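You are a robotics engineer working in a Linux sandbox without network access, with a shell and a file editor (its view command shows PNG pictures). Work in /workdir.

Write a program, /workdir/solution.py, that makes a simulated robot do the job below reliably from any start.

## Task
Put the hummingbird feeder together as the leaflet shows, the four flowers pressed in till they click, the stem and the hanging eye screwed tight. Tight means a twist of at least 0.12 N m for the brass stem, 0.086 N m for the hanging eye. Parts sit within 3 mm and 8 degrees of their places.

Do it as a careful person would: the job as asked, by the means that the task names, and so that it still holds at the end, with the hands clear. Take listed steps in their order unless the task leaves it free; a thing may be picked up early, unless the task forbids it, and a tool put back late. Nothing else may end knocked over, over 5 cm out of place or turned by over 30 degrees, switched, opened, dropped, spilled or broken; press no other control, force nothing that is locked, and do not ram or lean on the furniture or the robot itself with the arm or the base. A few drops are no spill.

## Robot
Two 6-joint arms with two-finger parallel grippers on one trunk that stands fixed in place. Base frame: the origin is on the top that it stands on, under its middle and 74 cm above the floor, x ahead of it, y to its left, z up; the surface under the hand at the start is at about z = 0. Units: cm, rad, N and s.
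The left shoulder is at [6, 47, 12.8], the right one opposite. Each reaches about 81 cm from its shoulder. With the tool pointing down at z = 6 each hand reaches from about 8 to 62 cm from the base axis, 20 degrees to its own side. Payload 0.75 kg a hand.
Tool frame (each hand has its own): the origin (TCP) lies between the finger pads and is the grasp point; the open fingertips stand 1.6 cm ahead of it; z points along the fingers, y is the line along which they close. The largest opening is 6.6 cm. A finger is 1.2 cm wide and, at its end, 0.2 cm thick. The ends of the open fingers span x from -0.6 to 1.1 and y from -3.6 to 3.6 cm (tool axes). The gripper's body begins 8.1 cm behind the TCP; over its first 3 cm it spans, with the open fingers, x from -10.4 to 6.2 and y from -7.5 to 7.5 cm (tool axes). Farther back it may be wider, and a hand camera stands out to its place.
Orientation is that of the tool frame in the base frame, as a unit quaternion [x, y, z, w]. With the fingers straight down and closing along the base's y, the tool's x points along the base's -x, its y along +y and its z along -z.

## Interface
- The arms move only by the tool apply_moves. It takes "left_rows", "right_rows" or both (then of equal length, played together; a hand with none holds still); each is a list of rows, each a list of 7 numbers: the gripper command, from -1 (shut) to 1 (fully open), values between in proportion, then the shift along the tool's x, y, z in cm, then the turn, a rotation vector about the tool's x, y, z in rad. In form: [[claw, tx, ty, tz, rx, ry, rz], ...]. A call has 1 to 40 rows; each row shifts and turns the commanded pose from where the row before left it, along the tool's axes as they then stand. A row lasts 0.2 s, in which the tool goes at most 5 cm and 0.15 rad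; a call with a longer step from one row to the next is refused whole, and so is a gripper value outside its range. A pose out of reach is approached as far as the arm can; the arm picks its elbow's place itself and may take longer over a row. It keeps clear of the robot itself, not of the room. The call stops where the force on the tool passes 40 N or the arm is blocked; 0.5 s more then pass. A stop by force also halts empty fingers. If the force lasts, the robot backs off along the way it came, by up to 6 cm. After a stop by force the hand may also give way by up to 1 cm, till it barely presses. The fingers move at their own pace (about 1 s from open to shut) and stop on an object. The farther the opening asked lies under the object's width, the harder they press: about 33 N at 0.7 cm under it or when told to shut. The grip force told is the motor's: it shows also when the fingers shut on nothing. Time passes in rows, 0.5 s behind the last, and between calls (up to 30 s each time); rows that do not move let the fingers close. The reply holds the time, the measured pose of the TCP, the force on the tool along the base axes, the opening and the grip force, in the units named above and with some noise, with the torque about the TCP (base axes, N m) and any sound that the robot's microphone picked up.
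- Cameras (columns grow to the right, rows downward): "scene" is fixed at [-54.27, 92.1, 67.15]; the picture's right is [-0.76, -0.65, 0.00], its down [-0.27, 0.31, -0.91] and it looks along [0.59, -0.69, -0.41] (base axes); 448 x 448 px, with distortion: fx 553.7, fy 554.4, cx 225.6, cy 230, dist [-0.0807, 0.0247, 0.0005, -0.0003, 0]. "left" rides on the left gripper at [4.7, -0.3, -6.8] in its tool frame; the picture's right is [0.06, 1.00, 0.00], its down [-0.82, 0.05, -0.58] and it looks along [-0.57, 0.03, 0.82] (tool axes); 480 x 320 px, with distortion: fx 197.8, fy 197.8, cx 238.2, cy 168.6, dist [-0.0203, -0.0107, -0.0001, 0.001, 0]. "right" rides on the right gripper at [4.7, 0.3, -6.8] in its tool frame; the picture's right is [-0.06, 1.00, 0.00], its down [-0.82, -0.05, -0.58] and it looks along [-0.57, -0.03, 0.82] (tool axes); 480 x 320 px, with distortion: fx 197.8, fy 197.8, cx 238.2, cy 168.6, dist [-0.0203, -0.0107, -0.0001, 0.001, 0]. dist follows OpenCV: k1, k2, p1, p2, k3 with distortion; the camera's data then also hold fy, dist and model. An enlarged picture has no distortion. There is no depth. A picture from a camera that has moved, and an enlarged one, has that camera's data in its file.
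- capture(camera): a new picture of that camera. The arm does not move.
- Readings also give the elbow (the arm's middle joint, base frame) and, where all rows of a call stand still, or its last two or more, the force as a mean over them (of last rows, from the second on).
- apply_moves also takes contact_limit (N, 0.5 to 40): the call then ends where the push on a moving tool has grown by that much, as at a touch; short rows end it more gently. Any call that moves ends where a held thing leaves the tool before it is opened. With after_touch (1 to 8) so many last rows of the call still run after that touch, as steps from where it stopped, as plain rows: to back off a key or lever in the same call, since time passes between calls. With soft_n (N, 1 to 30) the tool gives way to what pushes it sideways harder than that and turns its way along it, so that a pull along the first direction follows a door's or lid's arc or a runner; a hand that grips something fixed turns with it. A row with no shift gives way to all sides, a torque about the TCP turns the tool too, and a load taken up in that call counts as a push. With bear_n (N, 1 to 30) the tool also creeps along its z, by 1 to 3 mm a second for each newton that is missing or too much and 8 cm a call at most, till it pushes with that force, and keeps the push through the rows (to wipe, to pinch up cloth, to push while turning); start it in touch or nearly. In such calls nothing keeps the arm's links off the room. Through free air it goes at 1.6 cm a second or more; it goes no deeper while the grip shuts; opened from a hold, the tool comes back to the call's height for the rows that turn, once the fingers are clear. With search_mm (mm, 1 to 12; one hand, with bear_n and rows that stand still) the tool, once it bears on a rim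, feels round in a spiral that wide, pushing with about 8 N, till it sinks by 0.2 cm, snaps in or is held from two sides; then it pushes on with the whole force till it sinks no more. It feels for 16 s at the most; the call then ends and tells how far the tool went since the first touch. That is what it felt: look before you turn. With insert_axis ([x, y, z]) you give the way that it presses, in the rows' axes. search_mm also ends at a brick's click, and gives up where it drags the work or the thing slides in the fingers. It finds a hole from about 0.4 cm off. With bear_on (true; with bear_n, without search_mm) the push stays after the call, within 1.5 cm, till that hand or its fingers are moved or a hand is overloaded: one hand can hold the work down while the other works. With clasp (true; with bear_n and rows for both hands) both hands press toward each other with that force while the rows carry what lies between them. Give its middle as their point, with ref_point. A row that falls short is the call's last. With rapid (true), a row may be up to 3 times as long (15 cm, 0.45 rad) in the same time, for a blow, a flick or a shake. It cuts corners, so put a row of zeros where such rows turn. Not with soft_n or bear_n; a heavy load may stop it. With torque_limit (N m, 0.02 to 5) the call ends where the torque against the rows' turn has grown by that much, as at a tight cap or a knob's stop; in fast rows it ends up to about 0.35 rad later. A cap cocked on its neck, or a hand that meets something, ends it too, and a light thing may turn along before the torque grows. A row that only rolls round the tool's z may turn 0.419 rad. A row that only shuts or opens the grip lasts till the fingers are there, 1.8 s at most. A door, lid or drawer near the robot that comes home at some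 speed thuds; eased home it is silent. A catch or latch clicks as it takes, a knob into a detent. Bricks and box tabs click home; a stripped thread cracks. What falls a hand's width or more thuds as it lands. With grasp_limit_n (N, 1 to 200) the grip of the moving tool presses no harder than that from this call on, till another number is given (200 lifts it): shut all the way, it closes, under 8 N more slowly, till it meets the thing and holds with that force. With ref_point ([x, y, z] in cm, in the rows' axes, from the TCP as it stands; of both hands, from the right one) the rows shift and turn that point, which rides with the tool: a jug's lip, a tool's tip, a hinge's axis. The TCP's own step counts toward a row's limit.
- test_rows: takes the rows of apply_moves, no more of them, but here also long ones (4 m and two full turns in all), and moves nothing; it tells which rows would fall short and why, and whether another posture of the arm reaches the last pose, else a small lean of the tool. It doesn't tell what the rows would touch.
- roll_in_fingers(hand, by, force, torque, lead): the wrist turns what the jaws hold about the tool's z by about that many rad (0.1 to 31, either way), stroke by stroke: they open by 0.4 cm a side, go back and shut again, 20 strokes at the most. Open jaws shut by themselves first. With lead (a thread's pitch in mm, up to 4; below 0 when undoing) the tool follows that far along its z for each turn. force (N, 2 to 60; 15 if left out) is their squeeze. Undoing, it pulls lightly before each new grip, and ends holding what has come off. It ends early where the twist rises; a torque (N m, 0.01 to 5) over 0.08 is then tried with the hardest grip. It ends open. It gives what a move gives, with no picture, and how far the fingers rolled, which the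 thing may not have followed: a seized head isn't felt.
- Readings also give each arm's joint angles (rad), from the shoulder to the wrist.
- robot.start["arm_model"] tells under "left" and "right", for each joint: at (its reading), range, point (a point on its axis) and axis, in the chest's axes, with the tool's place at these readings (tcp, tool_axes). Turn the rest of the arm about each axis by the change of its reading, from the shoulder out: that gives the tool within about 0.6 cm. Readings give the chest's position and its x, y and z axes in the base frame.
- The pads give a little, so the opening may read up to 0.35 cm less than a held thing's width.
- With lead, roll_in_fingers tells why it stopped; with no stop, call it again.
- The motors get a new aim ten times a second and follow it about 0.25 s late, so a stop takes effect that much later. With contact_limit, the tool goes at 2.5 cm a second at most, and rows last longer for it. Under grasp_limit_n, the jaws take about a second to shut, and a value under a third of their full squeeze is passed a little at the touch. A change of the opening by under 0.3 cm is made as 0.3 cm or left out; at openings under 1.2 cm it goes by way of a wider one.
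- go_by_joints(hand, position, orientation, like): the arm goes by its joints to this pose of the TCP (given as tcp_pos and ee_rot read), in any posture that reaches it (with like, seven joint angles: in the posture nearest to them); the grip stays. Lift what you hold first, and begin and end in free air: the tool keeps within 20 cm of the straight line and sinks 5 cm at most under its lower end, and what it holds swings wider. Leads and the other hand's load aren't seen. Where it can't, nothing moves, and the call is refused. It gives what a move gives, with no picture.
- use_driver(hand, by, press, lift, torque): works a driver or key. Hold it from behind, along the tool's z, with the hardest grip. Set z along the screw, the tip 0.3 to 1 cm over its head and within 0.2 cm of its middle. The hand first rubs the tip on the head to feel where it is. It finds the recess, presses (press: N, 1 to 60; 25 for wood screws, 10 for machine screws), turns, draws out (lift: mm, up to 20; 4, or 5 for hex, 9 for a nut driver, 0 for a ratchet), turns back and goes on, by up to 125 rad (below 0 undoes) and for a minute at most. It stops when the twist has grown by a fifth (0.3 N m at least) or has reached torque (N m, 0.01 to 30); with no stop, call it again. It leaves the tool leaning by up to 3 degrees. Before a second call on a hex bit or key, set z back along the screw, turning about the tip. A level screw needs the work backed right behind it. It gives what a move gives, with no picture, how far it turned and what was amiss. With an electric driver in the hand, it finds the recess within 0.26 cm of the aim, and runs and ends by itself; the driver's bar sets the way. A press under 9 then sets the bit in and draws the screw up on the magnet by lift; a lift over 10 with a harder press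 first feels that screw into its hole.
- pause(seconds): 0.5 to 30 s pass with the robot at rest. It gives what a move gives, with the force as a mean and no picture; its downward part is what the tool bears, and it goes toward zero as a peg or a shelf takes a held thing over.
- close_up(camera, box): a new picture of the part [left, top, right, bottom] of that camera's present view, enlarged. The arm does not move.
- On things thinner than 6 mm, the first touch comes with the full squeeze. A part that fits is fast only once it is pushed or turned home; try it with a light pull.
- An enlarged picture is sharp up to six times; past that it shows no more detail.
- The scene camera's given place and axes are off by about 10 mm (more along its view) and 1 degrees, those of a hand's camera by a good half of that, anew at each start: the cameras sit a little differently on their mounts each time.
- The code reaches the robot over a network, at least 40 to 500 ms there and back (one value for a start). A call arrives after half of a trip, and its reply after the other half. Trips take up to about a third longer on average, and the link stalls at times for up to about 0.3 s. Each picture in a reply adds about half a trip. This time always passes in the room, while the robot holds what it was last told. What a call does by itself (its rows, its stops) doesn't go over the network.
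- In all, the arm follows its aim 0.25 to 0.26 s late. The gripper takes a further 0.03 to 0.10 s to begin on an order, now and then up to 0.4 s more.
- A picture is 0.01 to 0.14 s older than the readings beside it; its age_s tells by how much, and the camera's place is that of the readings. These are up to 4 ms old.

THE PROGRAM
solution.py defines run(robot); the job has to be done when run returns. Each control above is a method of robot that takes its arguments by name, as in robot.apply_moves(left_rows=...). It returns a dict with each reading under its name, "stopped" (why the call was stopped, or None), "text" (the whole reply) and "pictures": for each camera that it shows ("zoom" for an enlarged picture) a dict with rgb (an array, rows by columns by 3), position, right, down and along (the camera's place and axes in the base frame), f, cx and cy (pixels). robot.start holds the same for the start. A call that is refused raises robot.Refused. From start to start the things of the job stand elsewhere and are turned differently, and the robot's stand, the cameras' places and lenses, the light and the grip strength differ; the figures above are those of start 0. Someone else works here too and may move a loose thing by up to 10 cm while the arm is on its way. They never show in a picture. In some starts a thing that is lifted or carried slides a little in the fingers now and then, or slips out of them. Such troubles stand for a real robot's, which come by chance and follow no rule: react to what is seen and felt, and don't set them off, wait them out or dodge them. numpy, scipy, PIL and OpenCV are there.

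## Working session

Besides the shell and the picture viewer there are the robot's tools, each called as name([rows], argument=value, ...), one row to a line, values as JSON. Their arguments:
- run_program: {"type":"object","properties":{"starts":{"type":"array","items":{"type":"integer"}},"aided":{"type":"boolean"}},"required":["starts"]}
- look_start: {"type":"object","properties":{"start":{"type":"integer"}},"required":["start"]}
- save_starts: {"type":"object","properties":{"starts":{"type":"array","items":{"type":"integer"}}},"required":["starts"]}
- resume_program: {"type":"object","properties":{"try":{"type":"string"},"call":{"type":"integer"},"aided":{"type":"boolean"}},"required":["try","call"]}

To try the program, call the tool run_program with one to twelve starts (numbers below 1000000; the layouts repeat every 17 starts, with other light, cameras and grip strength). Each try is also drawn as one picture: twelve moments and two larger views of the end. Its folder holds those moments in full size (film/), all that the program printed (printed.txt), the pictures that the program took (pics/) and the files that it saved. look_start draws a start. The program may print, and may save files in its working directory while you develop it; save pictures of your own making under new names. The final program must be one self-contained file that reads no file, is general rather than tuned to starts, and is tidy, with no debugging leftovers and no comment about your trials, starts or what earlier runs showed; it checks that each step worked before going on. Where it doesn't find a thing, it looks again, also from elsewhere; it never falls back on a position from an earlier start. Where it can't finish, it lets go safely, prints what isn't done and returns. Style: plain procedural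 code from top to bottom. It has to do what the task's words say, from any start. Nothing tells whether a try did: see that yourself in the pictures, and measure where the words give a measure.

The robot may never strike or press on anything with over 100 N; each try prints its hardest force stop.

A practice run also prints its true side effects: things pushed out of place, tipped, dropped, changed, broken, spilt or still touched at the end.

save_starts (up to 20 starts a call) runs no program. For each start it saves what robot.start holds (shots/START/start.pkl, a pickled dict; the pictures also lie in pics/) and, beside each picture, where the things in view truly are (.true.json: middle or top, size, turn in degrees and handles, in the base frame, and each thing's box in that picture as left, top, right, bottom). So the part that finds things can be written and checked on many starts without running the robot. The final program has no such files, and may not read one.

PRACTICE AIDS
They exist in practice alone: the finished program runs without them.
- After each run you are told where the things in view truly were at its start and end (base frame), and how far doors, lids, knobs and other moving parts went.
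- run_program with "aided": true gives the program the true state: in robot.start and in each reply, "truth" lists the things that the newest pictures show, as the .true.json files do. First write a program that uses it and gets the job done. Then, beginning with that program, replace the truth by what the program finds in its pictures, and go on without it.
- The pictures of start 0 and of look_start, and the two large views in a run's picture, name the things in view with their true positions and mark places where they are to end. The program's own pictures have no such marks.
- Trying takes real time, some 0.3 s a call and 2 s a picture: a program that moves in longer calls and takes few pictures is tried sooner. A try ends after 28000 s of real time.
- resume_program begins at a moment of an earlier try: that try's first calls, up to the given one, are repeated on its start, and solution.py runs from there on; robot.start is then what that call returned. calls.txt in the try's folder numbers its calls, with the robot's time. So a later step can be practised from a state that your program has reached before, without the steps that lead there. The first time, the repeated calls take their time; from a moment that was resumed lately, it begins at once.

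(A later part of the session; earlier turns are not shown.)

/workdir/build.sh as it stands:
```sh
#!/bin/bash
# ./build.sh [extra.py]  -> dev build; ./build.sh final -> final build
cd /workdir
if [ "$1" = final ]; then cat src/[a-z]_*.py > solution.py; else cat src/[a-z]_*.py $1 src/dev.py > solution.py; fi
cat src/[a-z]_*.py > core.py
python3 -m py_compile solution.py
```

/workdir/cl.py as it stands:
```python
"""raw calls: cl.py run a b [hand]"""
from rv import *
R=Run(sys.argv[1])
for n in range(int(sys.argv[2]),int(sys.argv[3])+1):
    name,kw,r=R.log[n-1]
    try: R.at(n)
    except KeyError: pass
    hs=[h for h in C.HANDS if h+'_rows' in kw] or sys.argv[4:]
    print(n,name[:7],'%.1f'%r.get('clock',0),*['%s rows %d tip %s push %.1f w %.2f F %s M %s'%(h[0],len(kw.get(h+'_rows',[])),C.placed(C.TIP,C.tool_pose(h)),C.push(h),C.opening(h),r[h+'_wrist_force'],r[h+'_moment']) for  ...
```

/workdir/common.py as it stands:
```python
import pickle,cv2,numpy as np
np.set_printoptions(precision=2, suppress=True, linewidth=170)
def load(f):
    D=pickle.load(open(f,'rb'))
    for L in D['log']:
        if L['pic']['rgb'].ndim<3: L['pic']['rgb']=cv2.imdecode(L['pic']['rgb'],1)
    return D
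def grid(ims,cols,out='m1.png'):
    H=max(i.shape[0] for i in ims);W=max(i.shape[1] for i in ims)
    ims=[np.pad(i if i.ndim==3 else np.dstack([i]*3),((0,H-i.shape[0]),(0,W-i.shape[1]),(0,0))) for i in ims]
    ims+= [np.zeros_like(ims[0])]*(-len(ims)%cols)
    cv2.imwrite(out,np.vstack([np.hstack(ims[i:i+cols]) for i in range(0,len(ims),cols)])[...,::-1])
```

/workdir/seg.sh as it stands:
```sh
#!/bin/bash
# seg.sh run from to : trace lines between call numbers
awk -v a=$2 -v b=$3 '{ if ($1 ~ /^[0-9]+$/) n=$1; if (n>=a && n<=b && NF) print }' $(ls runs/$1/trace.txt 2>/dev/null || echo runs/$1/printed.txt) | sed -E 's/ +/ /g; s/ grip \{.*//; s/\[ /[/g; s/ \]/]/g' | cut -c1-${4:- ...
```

resume_program(try="056_start30", call=162, aided=true)

```text
start 30: the program ran to its end; ended at 311 s after 10 calls; force stops 0; side effects: none; picture: runs/061_start30/film.png
truly, at the start (base frame, cm): nectar dish middle [31.1, -3.4, 3.0], turned -98.0 degrees; feeder cover middle [16.9, 19.9, 1.4], turned -4.0 degrees; ant moat middle [3.1, -23.6, 1.0], turned 74.0 degrees; feeder flower middle [43.4, -20.9, 1.1], turned -13.0 degrees; feeder flower middle [37.9, -17.0, 1.1], turned -67.0 degrees; feeder flower middle [18.4, -15.2, 1.1], turned 68.0 degrees; feeder flower middle [31.7, -15.6, 1.1], turned -121.0 degrees; brass stem middle [29.3, -26.5, 7.3], turned 90.0 degrees; hanging eye middle [34.7, -41.2, 0.7], turned -50.0 degrees; small drying block middle [26.5, -30.5, 1.3], turned -90.0 degrees
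truly, at the end (base frame, cm): nectar dish middle [19.0, -0.1, 3.0], turned 172.0 degrees; feeder cover middle [19.0, -0.1, 3.5], turned 26.0 degrees; ant moat middle [3.1, -23.6, 1.0], turned 74.0 degrees; feeder flower middle [37.9, -17.0, 1.1], turned -67.0 degrees; feeder flower middle [21.0, -4.4, 3.9], turned 112.0 degrees; feeder flower middle [31.7, -15.6, 1.1], turned -121.0 degrees; brass stem middle [29.3, -26.5, 7.3], turned 90.0 degrees; hanging eye middle [34.7, -41.2, 0.7], turned -50.0 degrees; small drying block middle [26.5, -30.5, 1.3], turned -90.0 degrees; feeder leaflet middle [60.7, -3.6, 13.3], turned -90.0 degrees
[21.59, -4.2, 7.11] 2.72 30.6 [4.4, 17.6, -0.8]  []
[21.59, -4.17, 7.2] 2.72 30.6 [4.0, 11.9, -1.7]  []
[21.62, -4.45, 6.9] 2.72 29.7 [4.8, 17.1, -1.2]  []
[21.53, -4.58, 6.68] 2.72 29.5 [1.5, 4.8, 4.1]  []
[21.54, -4.59, 6.64] 2.72 29.7 [-1.3, -3.5, 2.0]  []
[21.54, -4.67, 6.38] 2.72 30.0 [-2.5, -9.1, 1.2]  []
[21.53, -4.68, 6.3] 2.72 30.0 [-1.5, -4.3, 3.5]  []
[21.5, -4.74, 5.95] 2.72 30.2 [-2.0, -7.3, 1.3]  []
[21.5, -4.73, 5.83] 2.72 29.9 [-1.6, -3.3, 5.1]  []
[21.49, -4.78, 5.48] 2.72 29.7 [-4.1, -10.7, 0.0]  []
```

```bash
cd /workdir && ./build.sh && export OMP_NUM_THREADS=1 OPENBLAS_NUM_THREADS=1; (python3 dry.py 101 182 3 4 2>&1 | cut -c1-220) & (python3 dry.py 12 5 103 104 2>&1 | cut -c1-220 > o2.txt); wait; cat o2.txt
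```

```text
-- 101 Setback: no hand can get at the eye
Setback: no hand can get at the eye
Setback: no hand can get at the eye
Not done: eye
   site [18.   1.5] calls [876, 3428] 38s Ld Lc Rf Rf Rf Rf180! Rf53 Rs sw-0.2 Rm179! Rm84! Rm
-- 182 Setback: the left arm finds no way
The feeder is put together.
   site [22.5  2. ] calls [1039, 3199] 31s Ld Lc Rf Rf Rf Rf Rs sw0.7 Rm Re100! Re Re
-- 3 The feeder is put together.
   site [20.  0.] calls [922, 2374] 25s Ld Lc Rf Rf Rf Rf Rs sw-0.2 Rm Re98! Re
-- 4 The feeder is put together.
   site [20. -0.] calls [966, 2497] 34s Lf Ld Lc Lf Rf Rf Lf Rs sw-0.2 Rm Re85! Re
-- 12 The feeder is put together.
   site [20.  1.] calls [1002, 2598] 34s Lf Lf Ld Lc Lf Rf Lf Lf Rs sw-0.2 Rm Re86! Re
-- 5 The feeder is put together.
   site [20.  0.] calls [925, 2435] 31s Ld Lc Rf Rf Rf Rf Rs sw-0.2 Lm Re101! Re
-- 103 The feeder is put together.
   site [20. -0.] calls [968, 2601] 27s Rd Lc Rf Lf Rf Lf Rs sw-0.2 Rm Re98! Re104! Re
-- 104 The feeder is put together.
   site [20. -0.] calls [925, 2464] 25s Ld Lc Rf Rf Rf Rf Rs sw-0.2 Lm Re100! Re
```

```bash
cd /workdir && export OMP_NUM_THREADS=1 OPENBLAS_NUM_THREADS=1; sed 's/^    print(.   site.*/    e=C.loose("eye")[0]; print(C.centre(e), e["pose"][1][:,2], st["block"][0], [(p["kind"],C.centre(p).round()) for p in st["parts"] if "seat" not in p]); h=np.uint8(np.clip(C.height_map()*20+60*C.on_block(C.PLAN)+210,0,255)); cv2.imwrite("m1.png",cv2.resize(h[::-1,::-1],None,fx=2,fy=2))/' dry.py > dry2.py; python3 dry2.py 101 | tail -3
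```

```text
Setback: no hand can get at the eye
Not done: eye
[-3.   -7.6   0.85] [ 0.96  0.24 -0.15] [ 10.95 -23.6    0.  ] [('eye', array([-3., -8.,  1.]))]
```

View /workdir/m1.png

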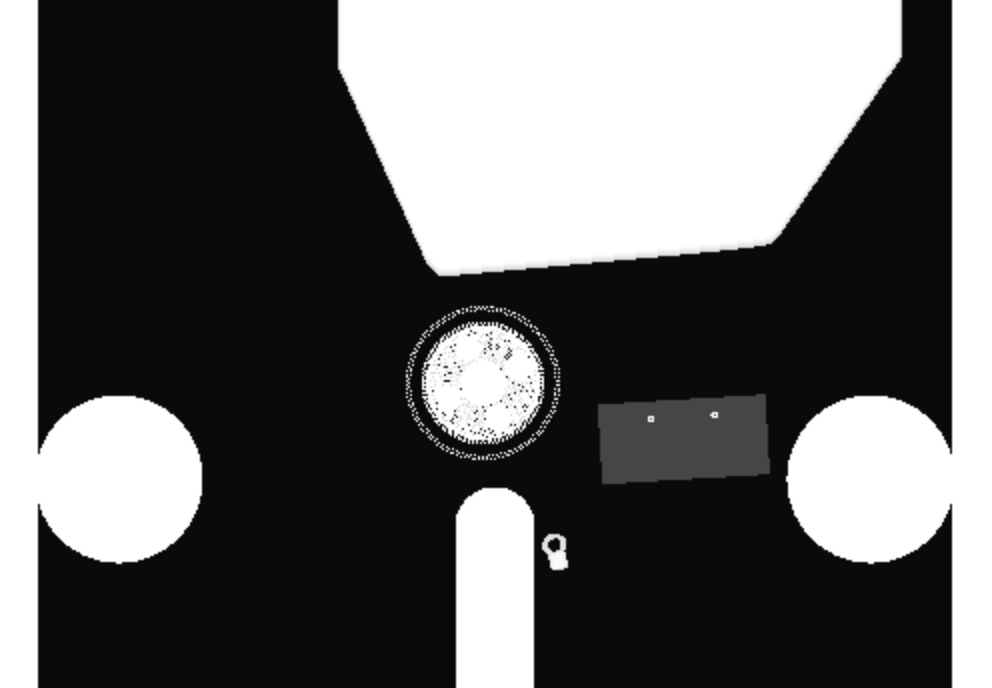

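```bash
cd /workdir && ./build.sh && rm -rf src_old_062 && cp -r src src_old_062 && cp solution.py sol_062.py
```

```text
(no output)
```

run_program(starts=[46,51,52,53,54,55,56,57,58,59,60,62], aided=true)

```text
start 46: the program ran to its end; ended at 1775 s after 1269 calls; force stops 0; side effects: none; picture: runs/062_start46/film.png
truly, at the start (base frame, cm): nectar dish middle [39.2, 6.8, 3.0], turned -109.0 degrees; feeder cover middle [27.3, 30.4, 1.4], turned -157.0 degrees; ant moat middle [42.1, -25.8, 1.0], turned 107.0 degrees; feeder flower middle [38.6, -11.4, 1.1], turned 92.0 degrees; feeder flower middle [23.3, 14.5, 1.1], turned 86.0 degrees; feeder flower middle [26.6, 1.7, 1.1], turned -38.0 degrees; feeder flower middle [18.6, 3.7, 1.1], turned 42.0 degrees; brass stem middle [27.4, -13.2, 7.3], turned 96.0 degrees; hanging eye middle [13.6, -14.9, 0.7], turned -54.0 degrees; small drying block middle [25.0, -17.4, 1.3], turned -84.0 degrees; feeder leaflet middle [60.9, 6.1, 13.3], turned -90.0 degrees
truly, at the end (base frame, cm): nectar dish middle [19.7, -0.2, 3.0], turned -55.0 degrees; feeder cover middle [19.7, -0.3, 3.4], turned 103.0 degrees; ant moat middle [19.7, -0.2, 14.3], turned -97.0 degrees; feeder flower middle [20.8, -4.8, 3.4], turned 142.0 degrees; feeder flower middle [15.1, -1.4, 3.4], turned -180.0 degrees; feeder flower middle [24.2, 0.8, 3.4], turned 2.0 degrees; feeder flower middle [18.6, 4.3, 3.4], turned 47.0 degrees; brass stem middle [19.7, -0.2, 10.5], turned -156.0 degrees; hanging eye middle [19.7, -0.2, 17.5], turned -113.0 degrees; small drying block middle [25.0, -17.4, 1.3], turned -84.0 degrees
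1269 The feeder is put together.
1269 calls 1269 real 3053 cpu 116 clock 1775.1

start 51: the program ran to its end; ended at 1700 s after 791 calls; force stops 0; side effects: none; picture: runs/062_start51/film.png
truly, at the start (base frame, cm): nectar dish middle [32.3, 7.9, 3.0], turned 132.0 degrees; feeder cover middle [31.5, 34.2, 1.4], turned -57.0 degrees; ant moat middle [14.0, 7.8, 1.0], turned -138.0 degrees; feeder flower middle [30.0, -29.6, 1.1], turned 136.0 degrees; feeder flower middle [13.5, -4.1, 1.1], turned -121.0 degrees; feeder flower middle [35.8, -8.6, 1.1], turned 147.0 degrees; feeder flower middle [38.1, -19.8, 1.1], turned -6.0 degrees; brass stem middle [29.3, -11.5, 7.3], turned 90.0 degrees; hanging eye middle [18.0, -27.6, 0.7], turned -154.0 degrees; small drying block middle [26.5, -15.5, 1.3], turned -90.0 degrees; feeder leaflet middle [62.8, 7.6, 13.3], turned -89.0 degrees
truly, at the end (base frame, cm): nectar dish middle [17.0, 1.2, 3.0], turned -152.0 degrees; feeder cover middle [16.9, 1.3, 3.5], turned -69.0 degrees; ant moat middle [14.2, 18.1, 1.0], turned 28.0 degrees; feeder flower middle [25.0, 2.7, 3.2], turned 64.0 degrees; feeder flower middle [15.2, 5.7, 3.4], turned -179.0 degrees; feeder flower middle [12.5, -0.4, 3.4], turned 88.0 degrees; feeder flower middle [18.6, -3.1, 3.4], turned 87.0 degrees; brass stem middle [29.3, -11.5, 7.3], turned 90.0 degrees; hanging eye middle [18.0, -27.6, 0.7], turned -154.0 degrees; small drying block middle [26.5, -15.5, 1.3], turned -90.0 degrees
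515 Setback: the flower is not where it was
573 Setback: no hand can get at the flower
627 Setback: no hand can get at the flower
681 Setback: no hand can get at the flower
735 Setback: no hand can get at the flower
789 Setback: no hand can get at the flower
791 Not done: flower, stem, moat, eye
791 calls 791 real 1812 cpu 229 clock 1700.3

start 52: the program ran to its end; ended at 2054 s after 1331 calls; force stops 0; side effects: none; picture: runs/062_start52/film.png
truly, at the start (base frame, cm): nectar dish middle [22.9, -6.8, 3.0], turned 40.0 degrees; feeder cover middle [23.4, 26.4, 1.4], turned 144.0 degrees; ant moat middle [39.9, -22.0, 1.0], turned -90.0 degrees; feeder flower middle [41.9, -15.5, 1.1], turned -153.0 degrees; feeder flower middle [11.6, -21.8, 1.1], turned 176.0 degrees; feeder flower middle [39.6, -38.4, 1.1], turned -109.0 degrees; feeder flower middle [49.8, -28.4, 1.1], turned -20.0 degrees; brass stem middle [29.4, -30.5, 7.3], turned 97.0 degrees; hanging eye middle [39.8, -9.4, 0.7], turned -58.0 degrees; feeder leaflet middle [57.9, -0.8, 13.3], turned -85.0 degrees; small drying block middle [27.2, -34.8, 1.3], turned -83.0 degrees
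truly, at the end (base frame, cm): nectar dish middle [19.7, -0.8, 3.0], turned -60.0 degrees; feeder cover middle [19.7, -0.8, 3.4], turned 13.0 degrees; ant moat middle [19.7, -0.8, 14.3], turned -76.0 degrees; feeder flower middle [24.2, 0.2, 3.4], turned -147.0 degrees; feeder flower middle [15.1, -1.9, 3.4], turned -80.0 degrees; feeder flower middle [18.6, 3.7, 3.4], turned 57.0 degrees; brass stem middle [19.7, -0.8, 10.5], turned -78.0 degrees; hanging eye middle [19.7, -0.8, 17.5], turned 102.0 degrees; small drying block middle [27.3, -34.7, 1.3], turned -83.0 degrees
93 Setback: the cover is not where it was
1331 The feeder is put together.
1331 calls 1331 real 3410 cpu 144 clock 2053.8

start 53: the program ran to its end; ended at 2376 s after 1481 calls; force stops 0; side effects: none; picture: runs/062_start53/film.png
truly, at the start (base frame, cm): nectar dish middle [27.5, 2.5, 3.0], turned -81.0 degrees; feeder cover middle [27.5, 26.9, 1.4], turned 140.0 degrees; ant moat middle [44.0, -4.3, 1.0], turned 80.0 degrees; feeder flower middle [11.8, -18.2, 1.1], turned 129.0 degrees; feeder flower middle [48.7, -17.4, 1.1], turned -152.0 degrees; feeder flower middle [30.6, -10.1, 1.1], turned -125.0 degrees; brass stem middle [29.8, -21.4, 7.3], turned 93.0 degrees; hanging eye middle [34.4, -31.0, 0.7], turned -144.0 degrees; small drying block middle [27.2, -25.6, 1.3], turned -87.0 degrees; feeder leaflet middle [62.4, -5.8, 13.3], turned -90.0 degrees
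truly, at the end (base frame, cm): nectar dish middle [20.0, -0.9, 3.0], turned -9.0 degrees; feeder cover middle [20.0, -1.0, 3.4], turned 168.0 degrees; ant moat middle [20.0, -0.9, 14.3], turned 92.0 degrees; feeder flower middle [19.0, -5.6, 3.4], turned 147.0 degrees; feeder flower middle [24.5, -2.0, 3.4], turned -153.0 degrees; feeder flower middle [15.4, 0.0, 3.4], turned 85.0 degrees; feeder flower middle [20.9, 3.6, 3.4], turned 70.0 degrees; brass stem middle [20.0, -0.9, 10.5], turned 65.0 degrees; hanging eye middle [20.0, -0.9, 17.5], turned 109.0 degrees; small drying block middle [27.2, -25.5, 1.3], turned -87.0 degrees
281 Setback: the flower is not where it was
544 Setback: the pictures disagree on how the flower lies
1481 The feeder is put together.
1481 calls 1481 real 3673 cpu 237 clock 2376.1

start 54: the program ran to its end; ended at 1573 s after 1110 calls; force stops 0; side effects: none; picture: runs/062_start54/film.png
truly, at the start (base frame, cm): nectar dish middle [23.5, 5.5, 3.0], turned -93.0 degrees; feeder cover middle [23.2, 34.6, 1.4], turned -171.0 degrees; ant moat middle [9.2, -27.4, 1.0], turned -17.0 degrees; feeder flower middle [16.0, -15.4, 1.1], turned 33.0 degrees; feeder flower middle [21.1, -37.4, 1.1], turned 41.0 degrees; feeder flower middle [17.9, -28.0, 1.1], turned 112.0 degrees; feeder flower middle [10.0, -7.8, 1.1], turned -168.0 degrees; brass stem middle [30.5, -17.4, 7.3], turned 87.0 degrees; hanging eye middle [37.1, -22.7, 0.7], turned -11.0 degrees; small drying block middle [27.5, -21.2, 1.3], turned -93.0 degrees; feeder leaflet middle [60.2, 13.3, 13.3], turned -87.0 degrees
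truly, at the end (base frame, cm): nectar dish middle [20.2, -1.4, 3.0], turned -8.0 degrees; feeder cover middle [20.2, -1.3, 3.5], turned -164.0 degrees; ant moat middle [20.2, -1.4, 14.3], turned 87.0 degrees; feeder flower middle [21.5, -5.9, 3.4], turned 71.0 degrees; feeder flower middle [15.7, -2.7, 3.4], turned 24.0 degrees; feeder flower middle [24.7, 0.0, 3.4], turned -98.0 degrees; feeder flower middle [18.9, 3.2, 3.4], turned 144.0 degrees; brass stem middle [20.2, -1.4, 10.5], turned -129.0 degrees; hanging eye middle [20.2, -1.4, 17.5], turned -17.0 degrees; small drying block middle [27.5, -21.2, 1.3], turned -93.0 degrees; feeder leaflet middle [60.2, 13.3, 13.3], turned -87.0 degrees
1110 The feeder is put together.
1110 calls 1110 real 2839 cpu 96 clock 1573.3

start 55: the program ran to its end; ended at 1652 s after 818 calls; force stops 0; side effects: none; picture: runs/062_start55/film.png
truly, at the start (base frame, cm): nectar dish middle [33.5, 3.1, 3.0], turned -95.0 degrees; feeder cover middle [23.9, 29.9, 1.4], turned -24.0 degrees; ant moat middle [40.7, -23.2, 1.0], turned 21.0 degrees; feeder flower middle [12.0, -19.7, 1.1], turned -59.0 degrees; feeder flower middle [21.3, 2.6, 1.1], turned 31.0 degrees; feeder flower middle [7.7, 3.3, 1.1], turned 65.0 degrees; feeder flower middle [30.7, -37.3, 1.1], turned -75.0 degrees; brass stem middle [29.3, -16.5, 7.3], turned 90.0 degrees; hanging eye middle [17.5, -16.3, 0.7], turned -5.0 degrees; feeder leaflet middle [60.0, -0.6, 13.3], turned -96.0 degrees; small drying block middle [26.5, -20.5, 1.3], turned -90.0 degrees
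truly, at the end (base frame, cm): nectar dish middle [19.6, 0.0, 3.0], turned -17.0 degrees; feeder cover middle [19.6, 0.0, 3.5], turned 11.0 degrees; ant moat middle [40.7, -23.2, 1.0], turned 21.0 degrees; feeder flower middle [20.5, -4.7, 3.4], turned -8.0 degrees; feeder flower middle [18.7, 4.6, 3.4], turned 9.0 degrees; feeder flower middle [7.7, 3.3, 1.1], turned 65.0 degrees; feeder flower middle [17.9, -2.5, 4.1], turned 50.0 degrees; brass stem middle [29.3, -16.5, 7.3], turned 90.0 degrees; small drying block middle [26.5, -20.5, 1.3], turned -90.0 degrees
282 Setback: the flower is not where it was
489 Setback: the pictures disagree on how the flower lies
651 Setback: the fingers missed the flower
708 Setback: no hand can get at the flower
762 Setback: no hand can get at the flower
816 Setback: no hand can get at the flower
818 Not done: flower, stem, moat, eye
818 calls 818 real 1712 cpu 210 clock 1651.6

start 56: the program ran to its end; ended at 1750 s after 1160 calls; force stops 0; side effects: none; picture: runs/062_start56/film.png
truly, at the start (base frame, cm): nectar dish middle [21.1, 3.8, 3.0], turned 73.0 degrees; feeder cover middle [19.2, 28.9, 1.4], turned -88.0 degrees; ant moat middle [42.6, 6.0, 1.0], turned 175.0 degrees; feeder flower middle [37.1, -16.7, 1.1], turned 137.0 degrees; feeder flower middle [37.4, -9.3, 1.1], turned 28.0 degrees; feeder flower middle [13.3, -15.8, 1.1], turned 68.0 degrees; feeder flower middle [4.7, -18.8, 1.1], turned 24.0 degrees; brass stem middle [29.3, -16.5, 7.3], turned 90.0 degrees; hanging eye middle [28.3, -33.8, 0.7], turned 65.0 degrees; small drying block middle [26.5, -20.5, 1.3], turned -90.0 degrees; feeder leaflet middle [59.8, -2.0, 13.3], turned -85.0 degrees
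truly, at the end (base frame, cm): nectar dish middle [18.3, -1.1, 3.0], turned 146.0 degrees; feeder cover middle [18.3, -1.1, 3.5], turned 166.0 degrees; ant moat middle [18.3, -1.1, 14.3], turned 142.0 degrees; feeder flower middle [19.4, 3.5, 3.4], turned 12.0 degrees; feeder flower middle [22.9, -2.2, 3.4], turned 115.0 degrees; feeder flower middle [17.2, -5.7, 3.4], turned 66.0 degrees; feeder flower middle [13.7, 0.0, 3.4], turned -66.0 degrees; brass stem middle [18.3, -1.1, 10.5], turned -145.0 degrees; hanging eye middle [18.3, -1.1, 17.5], turned -22.0 degrees; small drying block middle [26.5, -20.4, 1.3], turned -90.0 degrees
1160 The feeder is put together.
1160 calls 1160 real 3212 cpu 111 clock 1749.6

start 57: the program ran to its end; ended at 2330 s after 1246 calls; force stops 0; side effects: none; picture: runs/062_start57/film.png
truly, at the start (base frame, cm): nectar dish middle [18.4, 4.9, 3.0], turned -67.0 degrees; feeder cover middle [31.2, 31.6, 1.4], turned 5.0 degrees; ant moat middle [36.9, -24.2, 1.0], turned 144.0 degrees; feeder flower middle [16.7, -11.2, 1.1], turned -28.0 degrees; feeder flower middle [40.0, -12.2, 1.1], turned 125.0 degrees; feeder flower middle [39.3, 2.9, 1.1], turned -11.0 degrees; brass stem middle [29.3, -16.5, 7.3], turned 90.0 degrees; hanging eye middle [25.1, -19.7, 2.3], turned 88.0 degrees; small drying block middle [26.5, -20.5, 1.3], turned -90.0 degrees; feeder leaflet middle [60.4, -0.5, 13.3], turned -95.0 degrees
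truly, at the end (base frame, cm): nectar dish middle [19.1, 0.4, 3.0], turned 10.0 degrees; feeder cover middle [19.0, 0.3, 3.4], turned 6.0 degrees; ant moat middle [19.1, 0.5, 14.3], turned -84.0 degrees; feeder flower middle [14.4, -0.2, 3.4], turned -91.0 degrees; feeder flower middle [23.7, 0.8, 3.4], turned 55.0 degrees; feeder flower middle [18.6, 5.0, 3.4], turned -61.0 degrees; feeder flower middle [19.5, -4.4, 3.4], turned 29.0 degrees; brass stem middle [19.1, 0.4, 10.5], turned 161.0 degrees; hanging eye middle [19.1, 0.4, 17.5], turned -24.0 degrees; small drying block middle [26.5, -20.5, 1.3], turned -90.0 degrees
56 Setback: the dish is not where it was
1246 The feeder is put together.
1246 calls 1246 real 3799 cpu 131 clock 2329.4

start 58: the program ran to its end; ended at 2498 s after 1417 calls; force stops 0; side effects: none; picture: runs/062_start58/film.png
truly, at the start (base frame, cm): nectar dish middle [29.7, 6.0, 3.0], turned -85.0 degrees; feeder cover middle [22.2, 27.9, 1.4], turned 68.0 degrees; ant moat middle [16.9, 10.3, 1.0], turned 93.0 degrees; feeder flower middle [38.9, -20.3, 1.1], turned 134.0 degrees; feeder flower middle [20.9, -30.4, 0.9], turned 145.0 degrees; feeder flower middle [42.0, 15.7, 1.1], turned -138.0 degrees; feeder flower middle [37.9, -27.2, 1.1], turned 32.0 degrees; brass stem middle [22.9, -14.4, 7.3], turned 87.0 degrees; hanging eye middle [38.3, -16.3, 0.7], turned -1.0 degrees; feeder leaflet middle [62.3, 15.2, 13.3], turned -90.0 degrees; small drying block middle [19.9, -18.3, 1.3], turned -93.0 degrees
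truly, at the end (base frame, cm): nectar dish middle [20.6, -0.2, 3.0], turned -16.0 degrees; feeder cover middle [20.5, -0.3, 3.4], turned -103.0 degrees; ant moat middle [20.5, -0.3, 14.3], turned -35.0 degrees; feeder flower middle [19.5, -4.9, 3.4], turned 160.0 degrees; feeder flower middle [16.0, 0.8, 3.4], turned 26.0 degrees; feeder flower middle [21.6, 4.3, 3.4], turned -177.0 degrees; feeder flower middle [25.1, -1.4, 3.4], turned -50.0 degrees; brass stem middle [20.6, -0.2, 10.5], turned -66.0 degrees; hanging eye middle [20.6, -0.2, 17.5], turned 149.0 degrees; small drying block middle [19.9, -18.2, 1.3], turned -93.0 degrees; feeder leaflet middle [62.3, 15.2, 13.3], turned -90.0 degrees
118 The dish has slipped by 3.5 cm.
119 Setback: the left arm was stopped: stopped in row 1 (left hand): the held thing left the tool; the commanded pose is now the measured one
413 Setback: the flower is not where it was
968 Setback: the right arm was stopped: stopped in row 6 (right hand): the held thing left the tool; the commanded pose is now the measured one
1417 The feeder is put together.
1417 calls 1417 real 3738 cpu 205 clock 2498.1

start 59: the program ran to its end; ended at 1527 s after 747 calls; force stops 0; side effects: none; picture: runs/062_start59/film.png
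truly, at the start (base frame, cm): nectar dish middle [22.5, 2.6, 3.0], turned 28.0 degrees; feeder cover middle [26.5, 31.3, 1.4], turned 6.0 degrees; ant moat middle [42.6, 10.6, 1.0], turned -81.0 degrees; feeder flower middle [37.7, -15.6, 1.1], turned -121.0 degrees; feeder flower middle [39.1, -9.7, 1.1], turned 122.0 degrees; feeder flower middle [36.9, 4.2, 1.1], turned -101.0 degrees; brass stem middle [29.3, -16.5, 7.3], turned 90.0 degrees; small drying block middle [26.5, -20.5, 1.3], turned -90.0 degrees; feeder leaflet middle [61.5, 12.7, 13.3], turned -90.0 degrees
truly, at the end (base frame, cm): nectar dish middle [22.2, 2.7, 3.0], turned 28.0 degrees; feeder cover middle [22.2, 2.7, 3.5], turned 9.0 degrees; ant moat middle [42.6, 10.6, 1.0], turned -81.0 degrees; feeder flower middle [26.8, 3.4, 3.4], turned 29.0 degrees; feeder flower middle [22.9, -1.9, 3.4], turned 174.0 degrees; feeder flower middle [21.4, 7.4, 3.4], turned -165.0 degrees; feeder flower middle [17.5, 2.0, 3.4], turned -27.0 degrees; brass stem middle [34.5, -12.1, 1.7], turned 160.0 degrees; small drying block middle [26.6, -20.4, 1.3], turned -90.0 degrees; feeder leaflet middle [61.5, 12.7, 13.3], turned -90.0 degrees
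438 The stem has slipped by 2.8 cm.
467 While lifting: the right arm was stopped: stopped in row 3 (right hand): the held thing left the tool; the commanded pose is now the measured one
473 Setback: the stem is not where it was
529 Setback: no stem is to be seen
583 Setback: no stem is to be seen
637 Setback: no stem is to be seen
691 Setback: no stem is to be seen
745 Setback: no stem is to be seen
747 Not done: stem, moat, eye
747 calls 747 real 1670 cpu 215 clock 1526.8

start 60: the program ran to its end; ended at 2829 s after 1489 calls; force stops 0; side effects: none; picture: runs/062_start60/film.png
truly, at the start (base frame, cm): nectar dish middle [31.7, 15.4, 3.0], turned -10.0 degrees; feeder cover middle [36.7, 40.1, 1.4], turned 27.0 degrees; ant moat middle [46.0, -3.7, 1.0], turned 138.0 degrees; feeder flower middle [44.1, 5.1, 1.1], turned -169.0 degrees; feeder flower middle [24.7, -25.9, 1.1], turned -126.0 degrees; feeder flower middle [21.5, 0.6, 1.1], turned -36.0 degrees; feeder flower middle [7.0, -25.6, 1.1], turned -179.0 degrees; brass stem middle [36.6, -5.5, 7.3], turned 94.0 degrees; hanging eye middle [18.7, -19.2, 0.7], turned 73.0 degrees; small drying block middle [34.1, -9.7, 1.3], turned -86.0 degrees; feeder leaflet middle [62.1, 5.3, 13.3], turned -91.0 degrees
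truly, at the end (base frame, cm): nectar dish middle [17.8, 0.6, 3.0], turned 71.0 degrees; feeder cover middle [17.7, 0.6, 3.4], turned 170.0 degrees; ant moat middle [17.8, 0.6, 14.3], turned -152.0 degrees; feeder flower middle [13.1, 1.3, 3.4], turned 6.0 degrees; feeder flower middle [22.4, -0.2, 3.4], turned -39.0 degrees; feeder flower middle [18.5, 5.2, 3.4], turned -81.0 degrees; feeder flower middle [17.0, -4.1, 3.4], turned -155.0 degrees; brass stem middle [17.8, 0.6, 10.5], turned 58.0 degrees; hanging eye middle [17.8, 0.6, 17.5], turned 151.0 degrees; small drying block middle [34.1, -9.7, 1.3], turned -86.0 degrees
106 Setback: the left arm was stopped: stopped in row 14 (left hand): the held thing left the tool; the commanded pose is now the measured one
333 Setback: the flower is not where it was
1489 The feeder is put together.
1489 calls 1489 real 4545 cpu 176 clock 2828.6

start 62: the program ran to its end; ended at 1877 s after 1213 calls; force stops 0; side effects: none; picture: runs/062_start62/film.png
truly, at the start (base frame, cm): nectar dish middle [14.1, 6.0, 3.0], turned -6.0 degrees; feeder cover middle [31.2, 39.2, 1.4], turned -97.0 degrees; ant moat middle [27.7, 17.2, 1.0], turned -164.0 degrees; feeder flower middle [30.9, -1.1, 1.1], turned 76.0 degrees; feeder flower middle [32.6, -21.2, 1.1], turned 167.0 degrees; feeder flower middle [41.4, -7.5, 1.1], turned -51.0 degrees; feeder flower middle [11.2, -19.3, 1.1], turned 74.0 degrees; brass stem middle [26.2, -13.1, 7.3], turned 94.0 degrees; hanging eye middle [20.0, -25.1, 2.3], turned -175.0 degrees; feeder leaflet middle [56.2, 3.4, 13.3], turned -91.0 degrees; small drying block middle [23.7, -17.3, 1.3], turned -86.0 degrees
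truly, at the end (base frame, cm): feeder cover middle [17.9, -0.3, 3.4], turned -101.0 degrees; ant moat middle [18.0, -0.2, 14.3], turned -74.0 degrees; feeder flower middle [13.3, 0.6, 3.4], turned 83.0 degrees; feeder flower middle [18.8, 4.3, 3.4], turned 84.0 degrees; feeder flower middle [22.5, -1.2, 3.4], turned -16.0 degrees; feeder flower middle [16.9, -4.9, 3.4], turned 68.0 degrees; brass stem middle [17.9, -0.3, 10.5], turned -164.0 degrees; hanging eye middle [17.9, -0.3, 17.5], turned -71.0 degrees; small drying block middle [23.7, -17.6, 1.3], turned -85.0 degrees; feeder leaflet middle [56.2, 3.4, 13.3], turned -91.0 degrees
780 While lifting: the right arm was stopped: stopped in row 3 (right hand): the held thing left the tool; the commanded pose is now the measured one
1213 The feeder is put together.
1213 calls 1213 real 3384 cpu 134 clock 1876.6
```

```bash
cd /workdir; echo 51; ./seg.sh 062_start51 470 575 200 | grep -v "sink: True" | head -40; echo 55; ./seg.sh 062_start55 255 335 200 | grep -v "sink: True" | head -30
```

```text
51
 470 801 put_down: flower [42.35 -32.18 0.92] t53 | true t52 err [1.05 -0.98 0.02]
 470 801 take flower
 477 824 identify: right 1.69 flower [41.66 -31.08 1.09] t56 | true t52 err [0.36 0.12 0.19]
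 480 832 sight_standing: 0.84 flower [41.61 -31.01 1.06] t56 | true t52 err [0.31 0.19 0.16]
 492 845 sight_held: 0.78 flower [42.29 -31.07 3.42] t53 | true t50 err [0.39 0.23 0.12] held [0.02 -0.01 2.63] ax [0.09 -0.]
 492 845 take: R tip [42.35 -31.16 3.28] push -1.6 w 2.64 True skew -0.09 foot [0.02 -0.01 2.63]
 492 845 enter flower
 498 860 sight_held: 0.77 flower [20.13 2.35 6.25] t5 | true t4 err [0.43 0.25 -0.45] held [-0.03 0. 2.75] ax [0.17 0.]
 498 860 sight_feeder: 0.69 cover [17.64 1.43 3.11] t1 | true t0 err [0.64 0.23 -0.39] lean [-0.02 0.]
 498 860 aim: move [2.15 0.1 -2.2] true z -2.30
 509 876 press_flower =====
 515 884 sight_feeder: 0.65 cover [17.62 1.49 3.12] t1 | true t0 err [0.72 0.19 -0.38] lean [-0.01 -0.]
 515 884 PRINT Setback: the flower is not where it was
 515 884 free_hands =====
 521 901 look_around =====
 573 1032 sight_feeder: 0.75 cover [17.65 1.31 3.33] t1 | true t0 err [0.75 0.01 -0.17] lean [-0. -0.01]
 573 1032 look_around: cover0[18 1] dish0[18 1] flower0[13 0] flower0[19 -3] flower0[16 6] moat0[15 18] stem1[30 -11] eye96[18 -27] flower120[26 3]
 573 1032 uncover =====
 573 1032 set_flower =====
 573 1032 take flower
 573 1032 nudge flower
 573 1032 best_push: inf left [24.24 2.79 1.91] [30.14 2.79 1.91]
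 573 1032 PRINT Setback: no hand can get at the flower
 573 1032 free_hands =====
 575 1059 look_around =====
55
 272 461 heard: snap
 273 463 sink: False gap 0.97 L tip [19.12 5.31 4.5] push 14.7 w 0.00
 275 466 set_flower =====
 275 466 take flower
 282 481 PRINT Setback: the flower is not where it was
 282 481 free_hands =====
 287 496 look_around =====
```

```bash
cd /workdir && export OMP_NUM_THREADS=1 OPENBLAS_NUM_THREADS=1; ./seg.sh 062_start51 330 470 170 | grep -v "sink: True" | head -30;  python3 cl.py 062_start51 499 509 | cut -c1-200; python3 rv.py 062_start51 497 498 514 515
```

```text
 333 599 sight_held: 0.71 flower [17.06 3.98 6.45] t2 | true t2 err [0.76 -0.02 -0.05] held [0.31 -0.15 2.65] ax [-0.01 0.03]
 333 599 sight_feeder: 0.56 cover [17.8 1.12 3.47] t1 | true t0 err [0.8 -0.08 -0.03] lean [0.01 -0.02]
 333 599 aim: move [1.75 -0.1 -2.05] true z -2.10
 344 614 press_flower =====
 350 621 sight_feeder: 0.64 cover [17.81 1.12 3.36] t0 | true t0 err [0.81 -0.08 -0.14] lean [0. -0.01]
 350 621 sight_standing: 0.85 flower [16.3 5.56 3.53] t0 | true t0 err [0.9 -0.04 0.03]
 363 636 heard: snap
 365 640 sink: False gap 0.95 L tip [16.35 5.55 4.48] push 13.5 w 0.00
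 368 643 set_flower =====
 368 643 take flower
 375 661 identify: right 1.64 flower [36.49 -8.47 0.95] t0 | true t0 err [0.69 0.13 -0.15]
 378 664 sight_standing: 0.84 flower [36.51 -8.48 0.95] t1 | true t0 err [0.71 0.12 -0.15]
 387 673 sight_held: 0.80 flower [36.82 -8.07 3.49] t3 | true t3 err [0.72 0.13 -0.21] held [-0.03 -0.07 2.8] ax [0.16 0.02]
 387 673 take: R tip [36.71 -8.16 3.67] push -3.8 w 2.73 True skew -0.16 foot [-0.03 -0.07 2.8]
 387 673 enter flower
 393 685 sight_held: 0.79 flower [15.5 -0.47 6.31] t2 | true t1 err [0.8 0.33 -0.19] held [0.06 -0.06 2.82] ax [0.14 0.02]
 393 685 sight_feeder: 0.68 cover [17.81 1.49 3.25] t2 | true t0 err [0.81 0.29 -0.25] lean [0.02 0.02]
 393 685 aim: move [2.1 -0.43 -2.09] true z -2.20
 410 709 press_flower =====
 416 716 sight_feeder: 0.64 cover [17.78 1.45 3.14] t0 | true t0 err [0.78 0.25 -0.36] lean [0. 0.01]
 416 716 sight_standing: 0.86 flower [13.31 -0.1 3.34] t0 | true t0 err [0.71 0.3 -0.16]
 431 736 heard: snap
 432 738 sink: False gap 0.88 R tip [13.37 -0.01 4.21] push 14.1 w 0.00
 434 741 set_flower =====
 434 741 take flower
 440 754 identify: right 1.47 flower [30.51 -29.53 1.08] t180 | true t180 err [0.51 0.07 -0.02]
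 443 757 sight_standing: 0.63 flower [30.51 -29.44 1.24] t178 | true t180 err [0.51 0.16 0.14]
 453 767 sight_held: 0.61 flower [31.4 -29.24 4.1] t174 | true t174 err [0.5 0.06 0.1] held [1.09 0.02 0.11] ax [-0.61 -0.]
 453 767 take: R tip [31.44 -28.98 3.59] push -1.4 w 2.58 False skew 2.49 foot [1.09 0.02 0.11]
 453 767 put_down flower
499 apply_m 862.8 r rows 3 tip [22.33  3.07  5.38] push 4.3 w 2.64 F [1.7, 4.5, 4.6] M [-0.38, 0.13, -0.08] 
500 apply_m 864.3 r rows 4 tip [22.11  3.02  5.03] push 1.0 w 2.64 F [-1.6, -5.7, 2.4] M [-0.36, -0.03, -0.13] 
501 apply_m 865.9 r rows 4 tip [22.32  3.3   5.27] push 2.5 w 2.64 F [-1.4, 0.9, 3.1] M [-0.36, 0.0, -0.07] 
502 apply_m 867.4 r rows 4 tip [22.32  3.19  5.11] push 4.0 w 2.64 F [1.0, 4.6, 4.2] M [-0.37, -0.05, -0.12] 
503 apply_m 869.0 r rows 4 tip [22.22  3.08  4.95] push 3.6 w 2.64 F [1.2, 7.7, 3.4] M [-0.38, -0.04, -0.16] 
504 apply_m 870.1 r rows 2 tip [22.16  3.02  4.66] push 0.4 w 2.64 F [-1.7, -6.0, 1.4] M [-0.11, 0.02, -0.02] 
505 apply_m 871.3 r rows 2 tip [22.21  3.08  4.65] push 4.9 w 2.64 F [1.3, 4.8, 5.0] M [-0.35, 0.13, -0.1] 
506 apply_m 872.4 r rows 2 tip [22.17  2.92  4.16] push -2.4 w 2.64 F [-4.2, -14.2, -1.1] M [0.34, -0.12, 0.05] 
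507 apply_m 873.5 r rows 2 tip [22.18  2.9   3.88] push -2.5 w 2.64 F [-4.0, -17.0, -0.2] M [0.04, -0.08, 0.02] 
508 apply_m 874.7 r rows 1 tip [22.24  2.99  3.84] push -3.1 w 4.83 F [-3.3, -17.3, -1.4] M [0.36, -0.13, 0.08] 
509 apply_m 876.5 r rows 5 tip [22.22  2.84  8.38] push -7.0 w 4.83 F [0.6, -0.9, -7.8] M [0.4, -0.14, 0.09] 
```

View /workdir/m1.png

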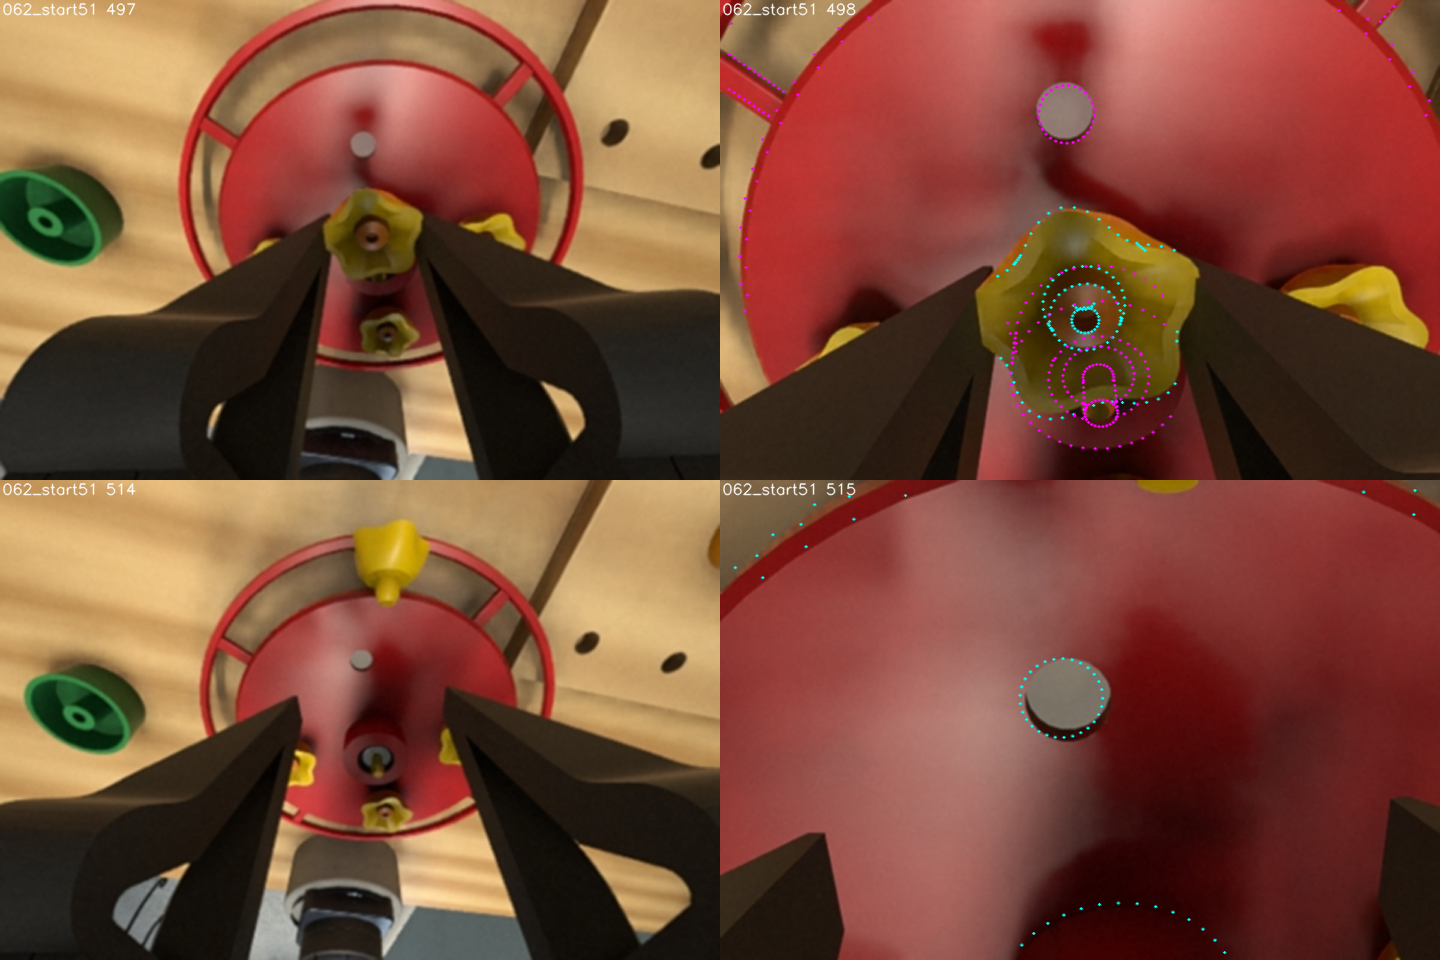

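```bash
cd /workdir && export OMP_NUM_THREADS=1 OPENBLAS_NUM_THREADS=1; ./seg.sh 062_start55 50 53 220 | head -3; ./seg.sh 062_start55 283 710 170 | grep -v "sink: True\|sight_standing\|free_hands\|=====" | cut -c1-190 | head -70
```

```text
 52 133 take_stock: cover1[24 30] dish1[34 3] moat1[41 -23] stem0[29 -17] flower0[8 3] flower0[21 3] flower0[31 -37] flower0[12 -20] eye85[18 -16]
 52 133 set_dish =====
 52 133 choose_site: [20. 0. 0.]
 339 624 sight_feeder: 0.79 cover [19.78 0.57 3.37] t0 | true t0 err [-0.02 -0.13 -0.13] lean [-0. -0.01]
 339 624 look_around: cover0[20 1] dish0[20 1] flower0[19 5] moat1[41 -23] stem1[29 -17] flower0[8 3] flower0[12 -20] flower180[40 -39] eye94[18 -16]
 339 624 take flower
 344 654 identify: right 1.68 flower [11.9 -19.7 1.] t0 | true t0 err [-0.1 -0. -0.1]
 360 671 sight_held: 0.78 flower [12.05 -18.74 3.43] t5 | true t0 err [0.05 0.96 2.33] held [0.28 0.01 2.86] ax [-0.01 -0.01]
 360 671 take: R tip [12.04 -18.78 3.64] push 1.5 w 2.71 True skew 0.01 foot [0.28 0.01 2.86]
 360 671 enter flower
 364 677 sight_held: 0.77 flower [19. -2.55 6.52] t0 | true t0 err [-0.3 -7.95 3.12] held [0.31 0. 2.86] ax [-0.01 -0.01]
 364 677 sight_feeder: 0.69 cover [19.72 0.7 3.22] t1 | true t0 err [-0.08 0. -0.28] lean [-0.01 0.01]
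 364 677 aim: move [1.88 -0.14 -2.41] true z 0.90
 387 706 sight_feeder: 0.63 cover [19.81 0.72 3.14] t1 | true t0 err [0.01 0.02 -0.36] lean [-0.01 0.01]
 401 724 heard: snap
 402 726 sink: False gap 0.97 R tip [20.3 -3.99 4.36] push 15.1 w 0.00
 406 730 take flower
 412 743 identify: right 1.58 flower [39.5 -38.67 1.03] t180 | true t0 err [8.8 -1.37 -0.07]
 425 756 sight_held: 0.64 flower [40.11 -38.47 3.5] t176 | true t176 err [-0.09 -0.17 0.] held [1.04 -0.07 -0.16] ax [-0.62 -0.]
 425 756 take: R tip [39.7 -38.63 2.77] push -5.6 w 2.69 False skew 2.47 foot [1.04 -0.07 -0.16]
 425 756 put_down flower
 437 781 sink: False gap 1.24 R tip [44.33 -36.64 1.04] push 9.9 w 2.69
 440 786 put_down: flower [44.96 -36.91 0.92] t53 | true t52 err [-1.34 1.29 0.02]
 440 786 take flower
 447 809 identify: right 1.40 flower [46.24 -38.45 1.12] t52 | true t52 err [-0.06 -0.25 0.22]
 453 829 identify: right 1.35 flower [45.34 -38.64 1.06] t0 | true t52 err [-0.96 -0.44 0.16]
 459 839 identify: right 1.55 flower [46.25 -38.41 1.05] t52 | true t52 err [-0.05 -0.21 0.15]
 465 853 identify: right 1.30 flower [45.31 -38.64 1.07] t0 | true t52 err [-0.99 -0.44 0.17]
 471 863 identify: right 1.61 flower [46.26 -38.42 1.05] t52 | true t52 err [-0.04 -0.22 0.15]
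 477 878 identify: right 1.34 flower [45.3 -38.67 1.09] t0 | true t52 err [-1. -0.47 0.19]
 483 887 identify: right 1.63 flower [46.27 -38.4 1.05] t52 | true t52 err [-0.03 -0.2 0.15]
 489 902 identify: right 1.32 flower [45.32 -38.62 1.06] t0 | true t52 err [-0.98 -0.42 0.16]
 489 902 PRINT Setback: the pictures disagree on how the flower lies
 546 1040 sight_feeder: 0.74 cover [19.82 0.76 3.08] t1 | true t0 err [0.02 0.06 -0.42] lean [-0.01 0.01]
 546 1040 look_around: cover0[20 1] dish0[20 1] flower0[19 5] flower0[20 -4] moat1[41 -23] stem0[29 -17] flower0[8 3] eye98[18 -16] flower59[46 -38]
 546 1040 take flower
 551 1067 identify: right 1.29 flower [45.27 -38.66 1.15] t0 | true t52 err [-1.03 -0.46 0.25]
 557 1076 identify: right 1.23 flower [45.38 -38.6 1.04] t0 | true t52 err [-0.92 -0.4 0.14]
 572 1091 sight_held: 0.55 flower [45.93 -38.54 3.73] t8 | true t55 err [-0.97 -0.44 0.03] held [0.27 -0.09 2.81] ax [0.08 0.02]
 572 1091 take: R tip [45.98 -38.48 3.9] push -3.1 w 2.69 True skew -0.08 foot [0.27 -0.09 2.81]
 572 1091 enter flower
 578 1105 sight_held: 0.55 flower [17.17 0.16 6.23] t2 | true t47 err [-0.83 -0.34 -0.17] held [0.21 -0.1 2.86] ax [0.1 0.02]
 578 1105 sight_feeder: 0.61 cover [19.88 0.62 3.26] t0 | true t0 err [0.08 -0.08 -0.24] lean [0.01 -0.]
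 578 1105 aim: move [1.99 0.03 -2.1] true z -1.30
 606 1140 sight_feeder: 0.63 cover [19.81 0.58 3.19] t0 | true t0 err [0.01 -0.12 -0.31] lean [-0.01 -0.]
 613 1150 sink: False gap 2.15 R tip [15.66 0.32 5.66] push 12.7 w 0.00
 620 1157 bear: 22 R tip [15.64 0.58 5.59] push 20.0 w 0.00
 621 1158 bear: 25 R tip [15.67 0.69 5.59] push 24.6 w 0.00
 622 1159 bear: 30 R tip [15.67 0.73 5.56] push 26.3 w 0.00
 623 1160 bear: 31 R tip [15.67 0.72 5.51] push 25.4 w 0.00
 624 1160 bear: 30 R tip [15.67 0.87 5.43] push 24.5 w 0.00
 625 1161 bear: 29 R tip [15.65 0.91 5.4] push 27.7 w 0.00
 626 1162 bear: 2 R tip [15.64 0.89 5.27] push 23.3 w 0.00
 634 1172 sight_feeder: 0.62 cover [19.61 -0.19 3.26] t0 | true t0 err [0.01 -0.19 -0.24] lean [-0. 0.]
 651 1193 PRINT Setback: the fingers missed the flower
 708 1334 sight_feeder: 0.81 cover [19.6 -0.15 3.32] t0 | true t0 err [-0. -0.15 -0.18] lean [0.01 0.]
 708 1334 look_around: cover0[20 0] dish0[20 0] flower0[19 4] flower0[21 -5] moat1[41 -23] stem1[29 -17] flower0[8 3] eye86[17 -16]
 708 1334 take flower
 708 1334 nudge flower
 708 1334 best_push: inf left [5.88 3.22 1.91] [11.6 3.22 1.91]
 708 1334 PRINT Setback: no hand can get at the flower
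```

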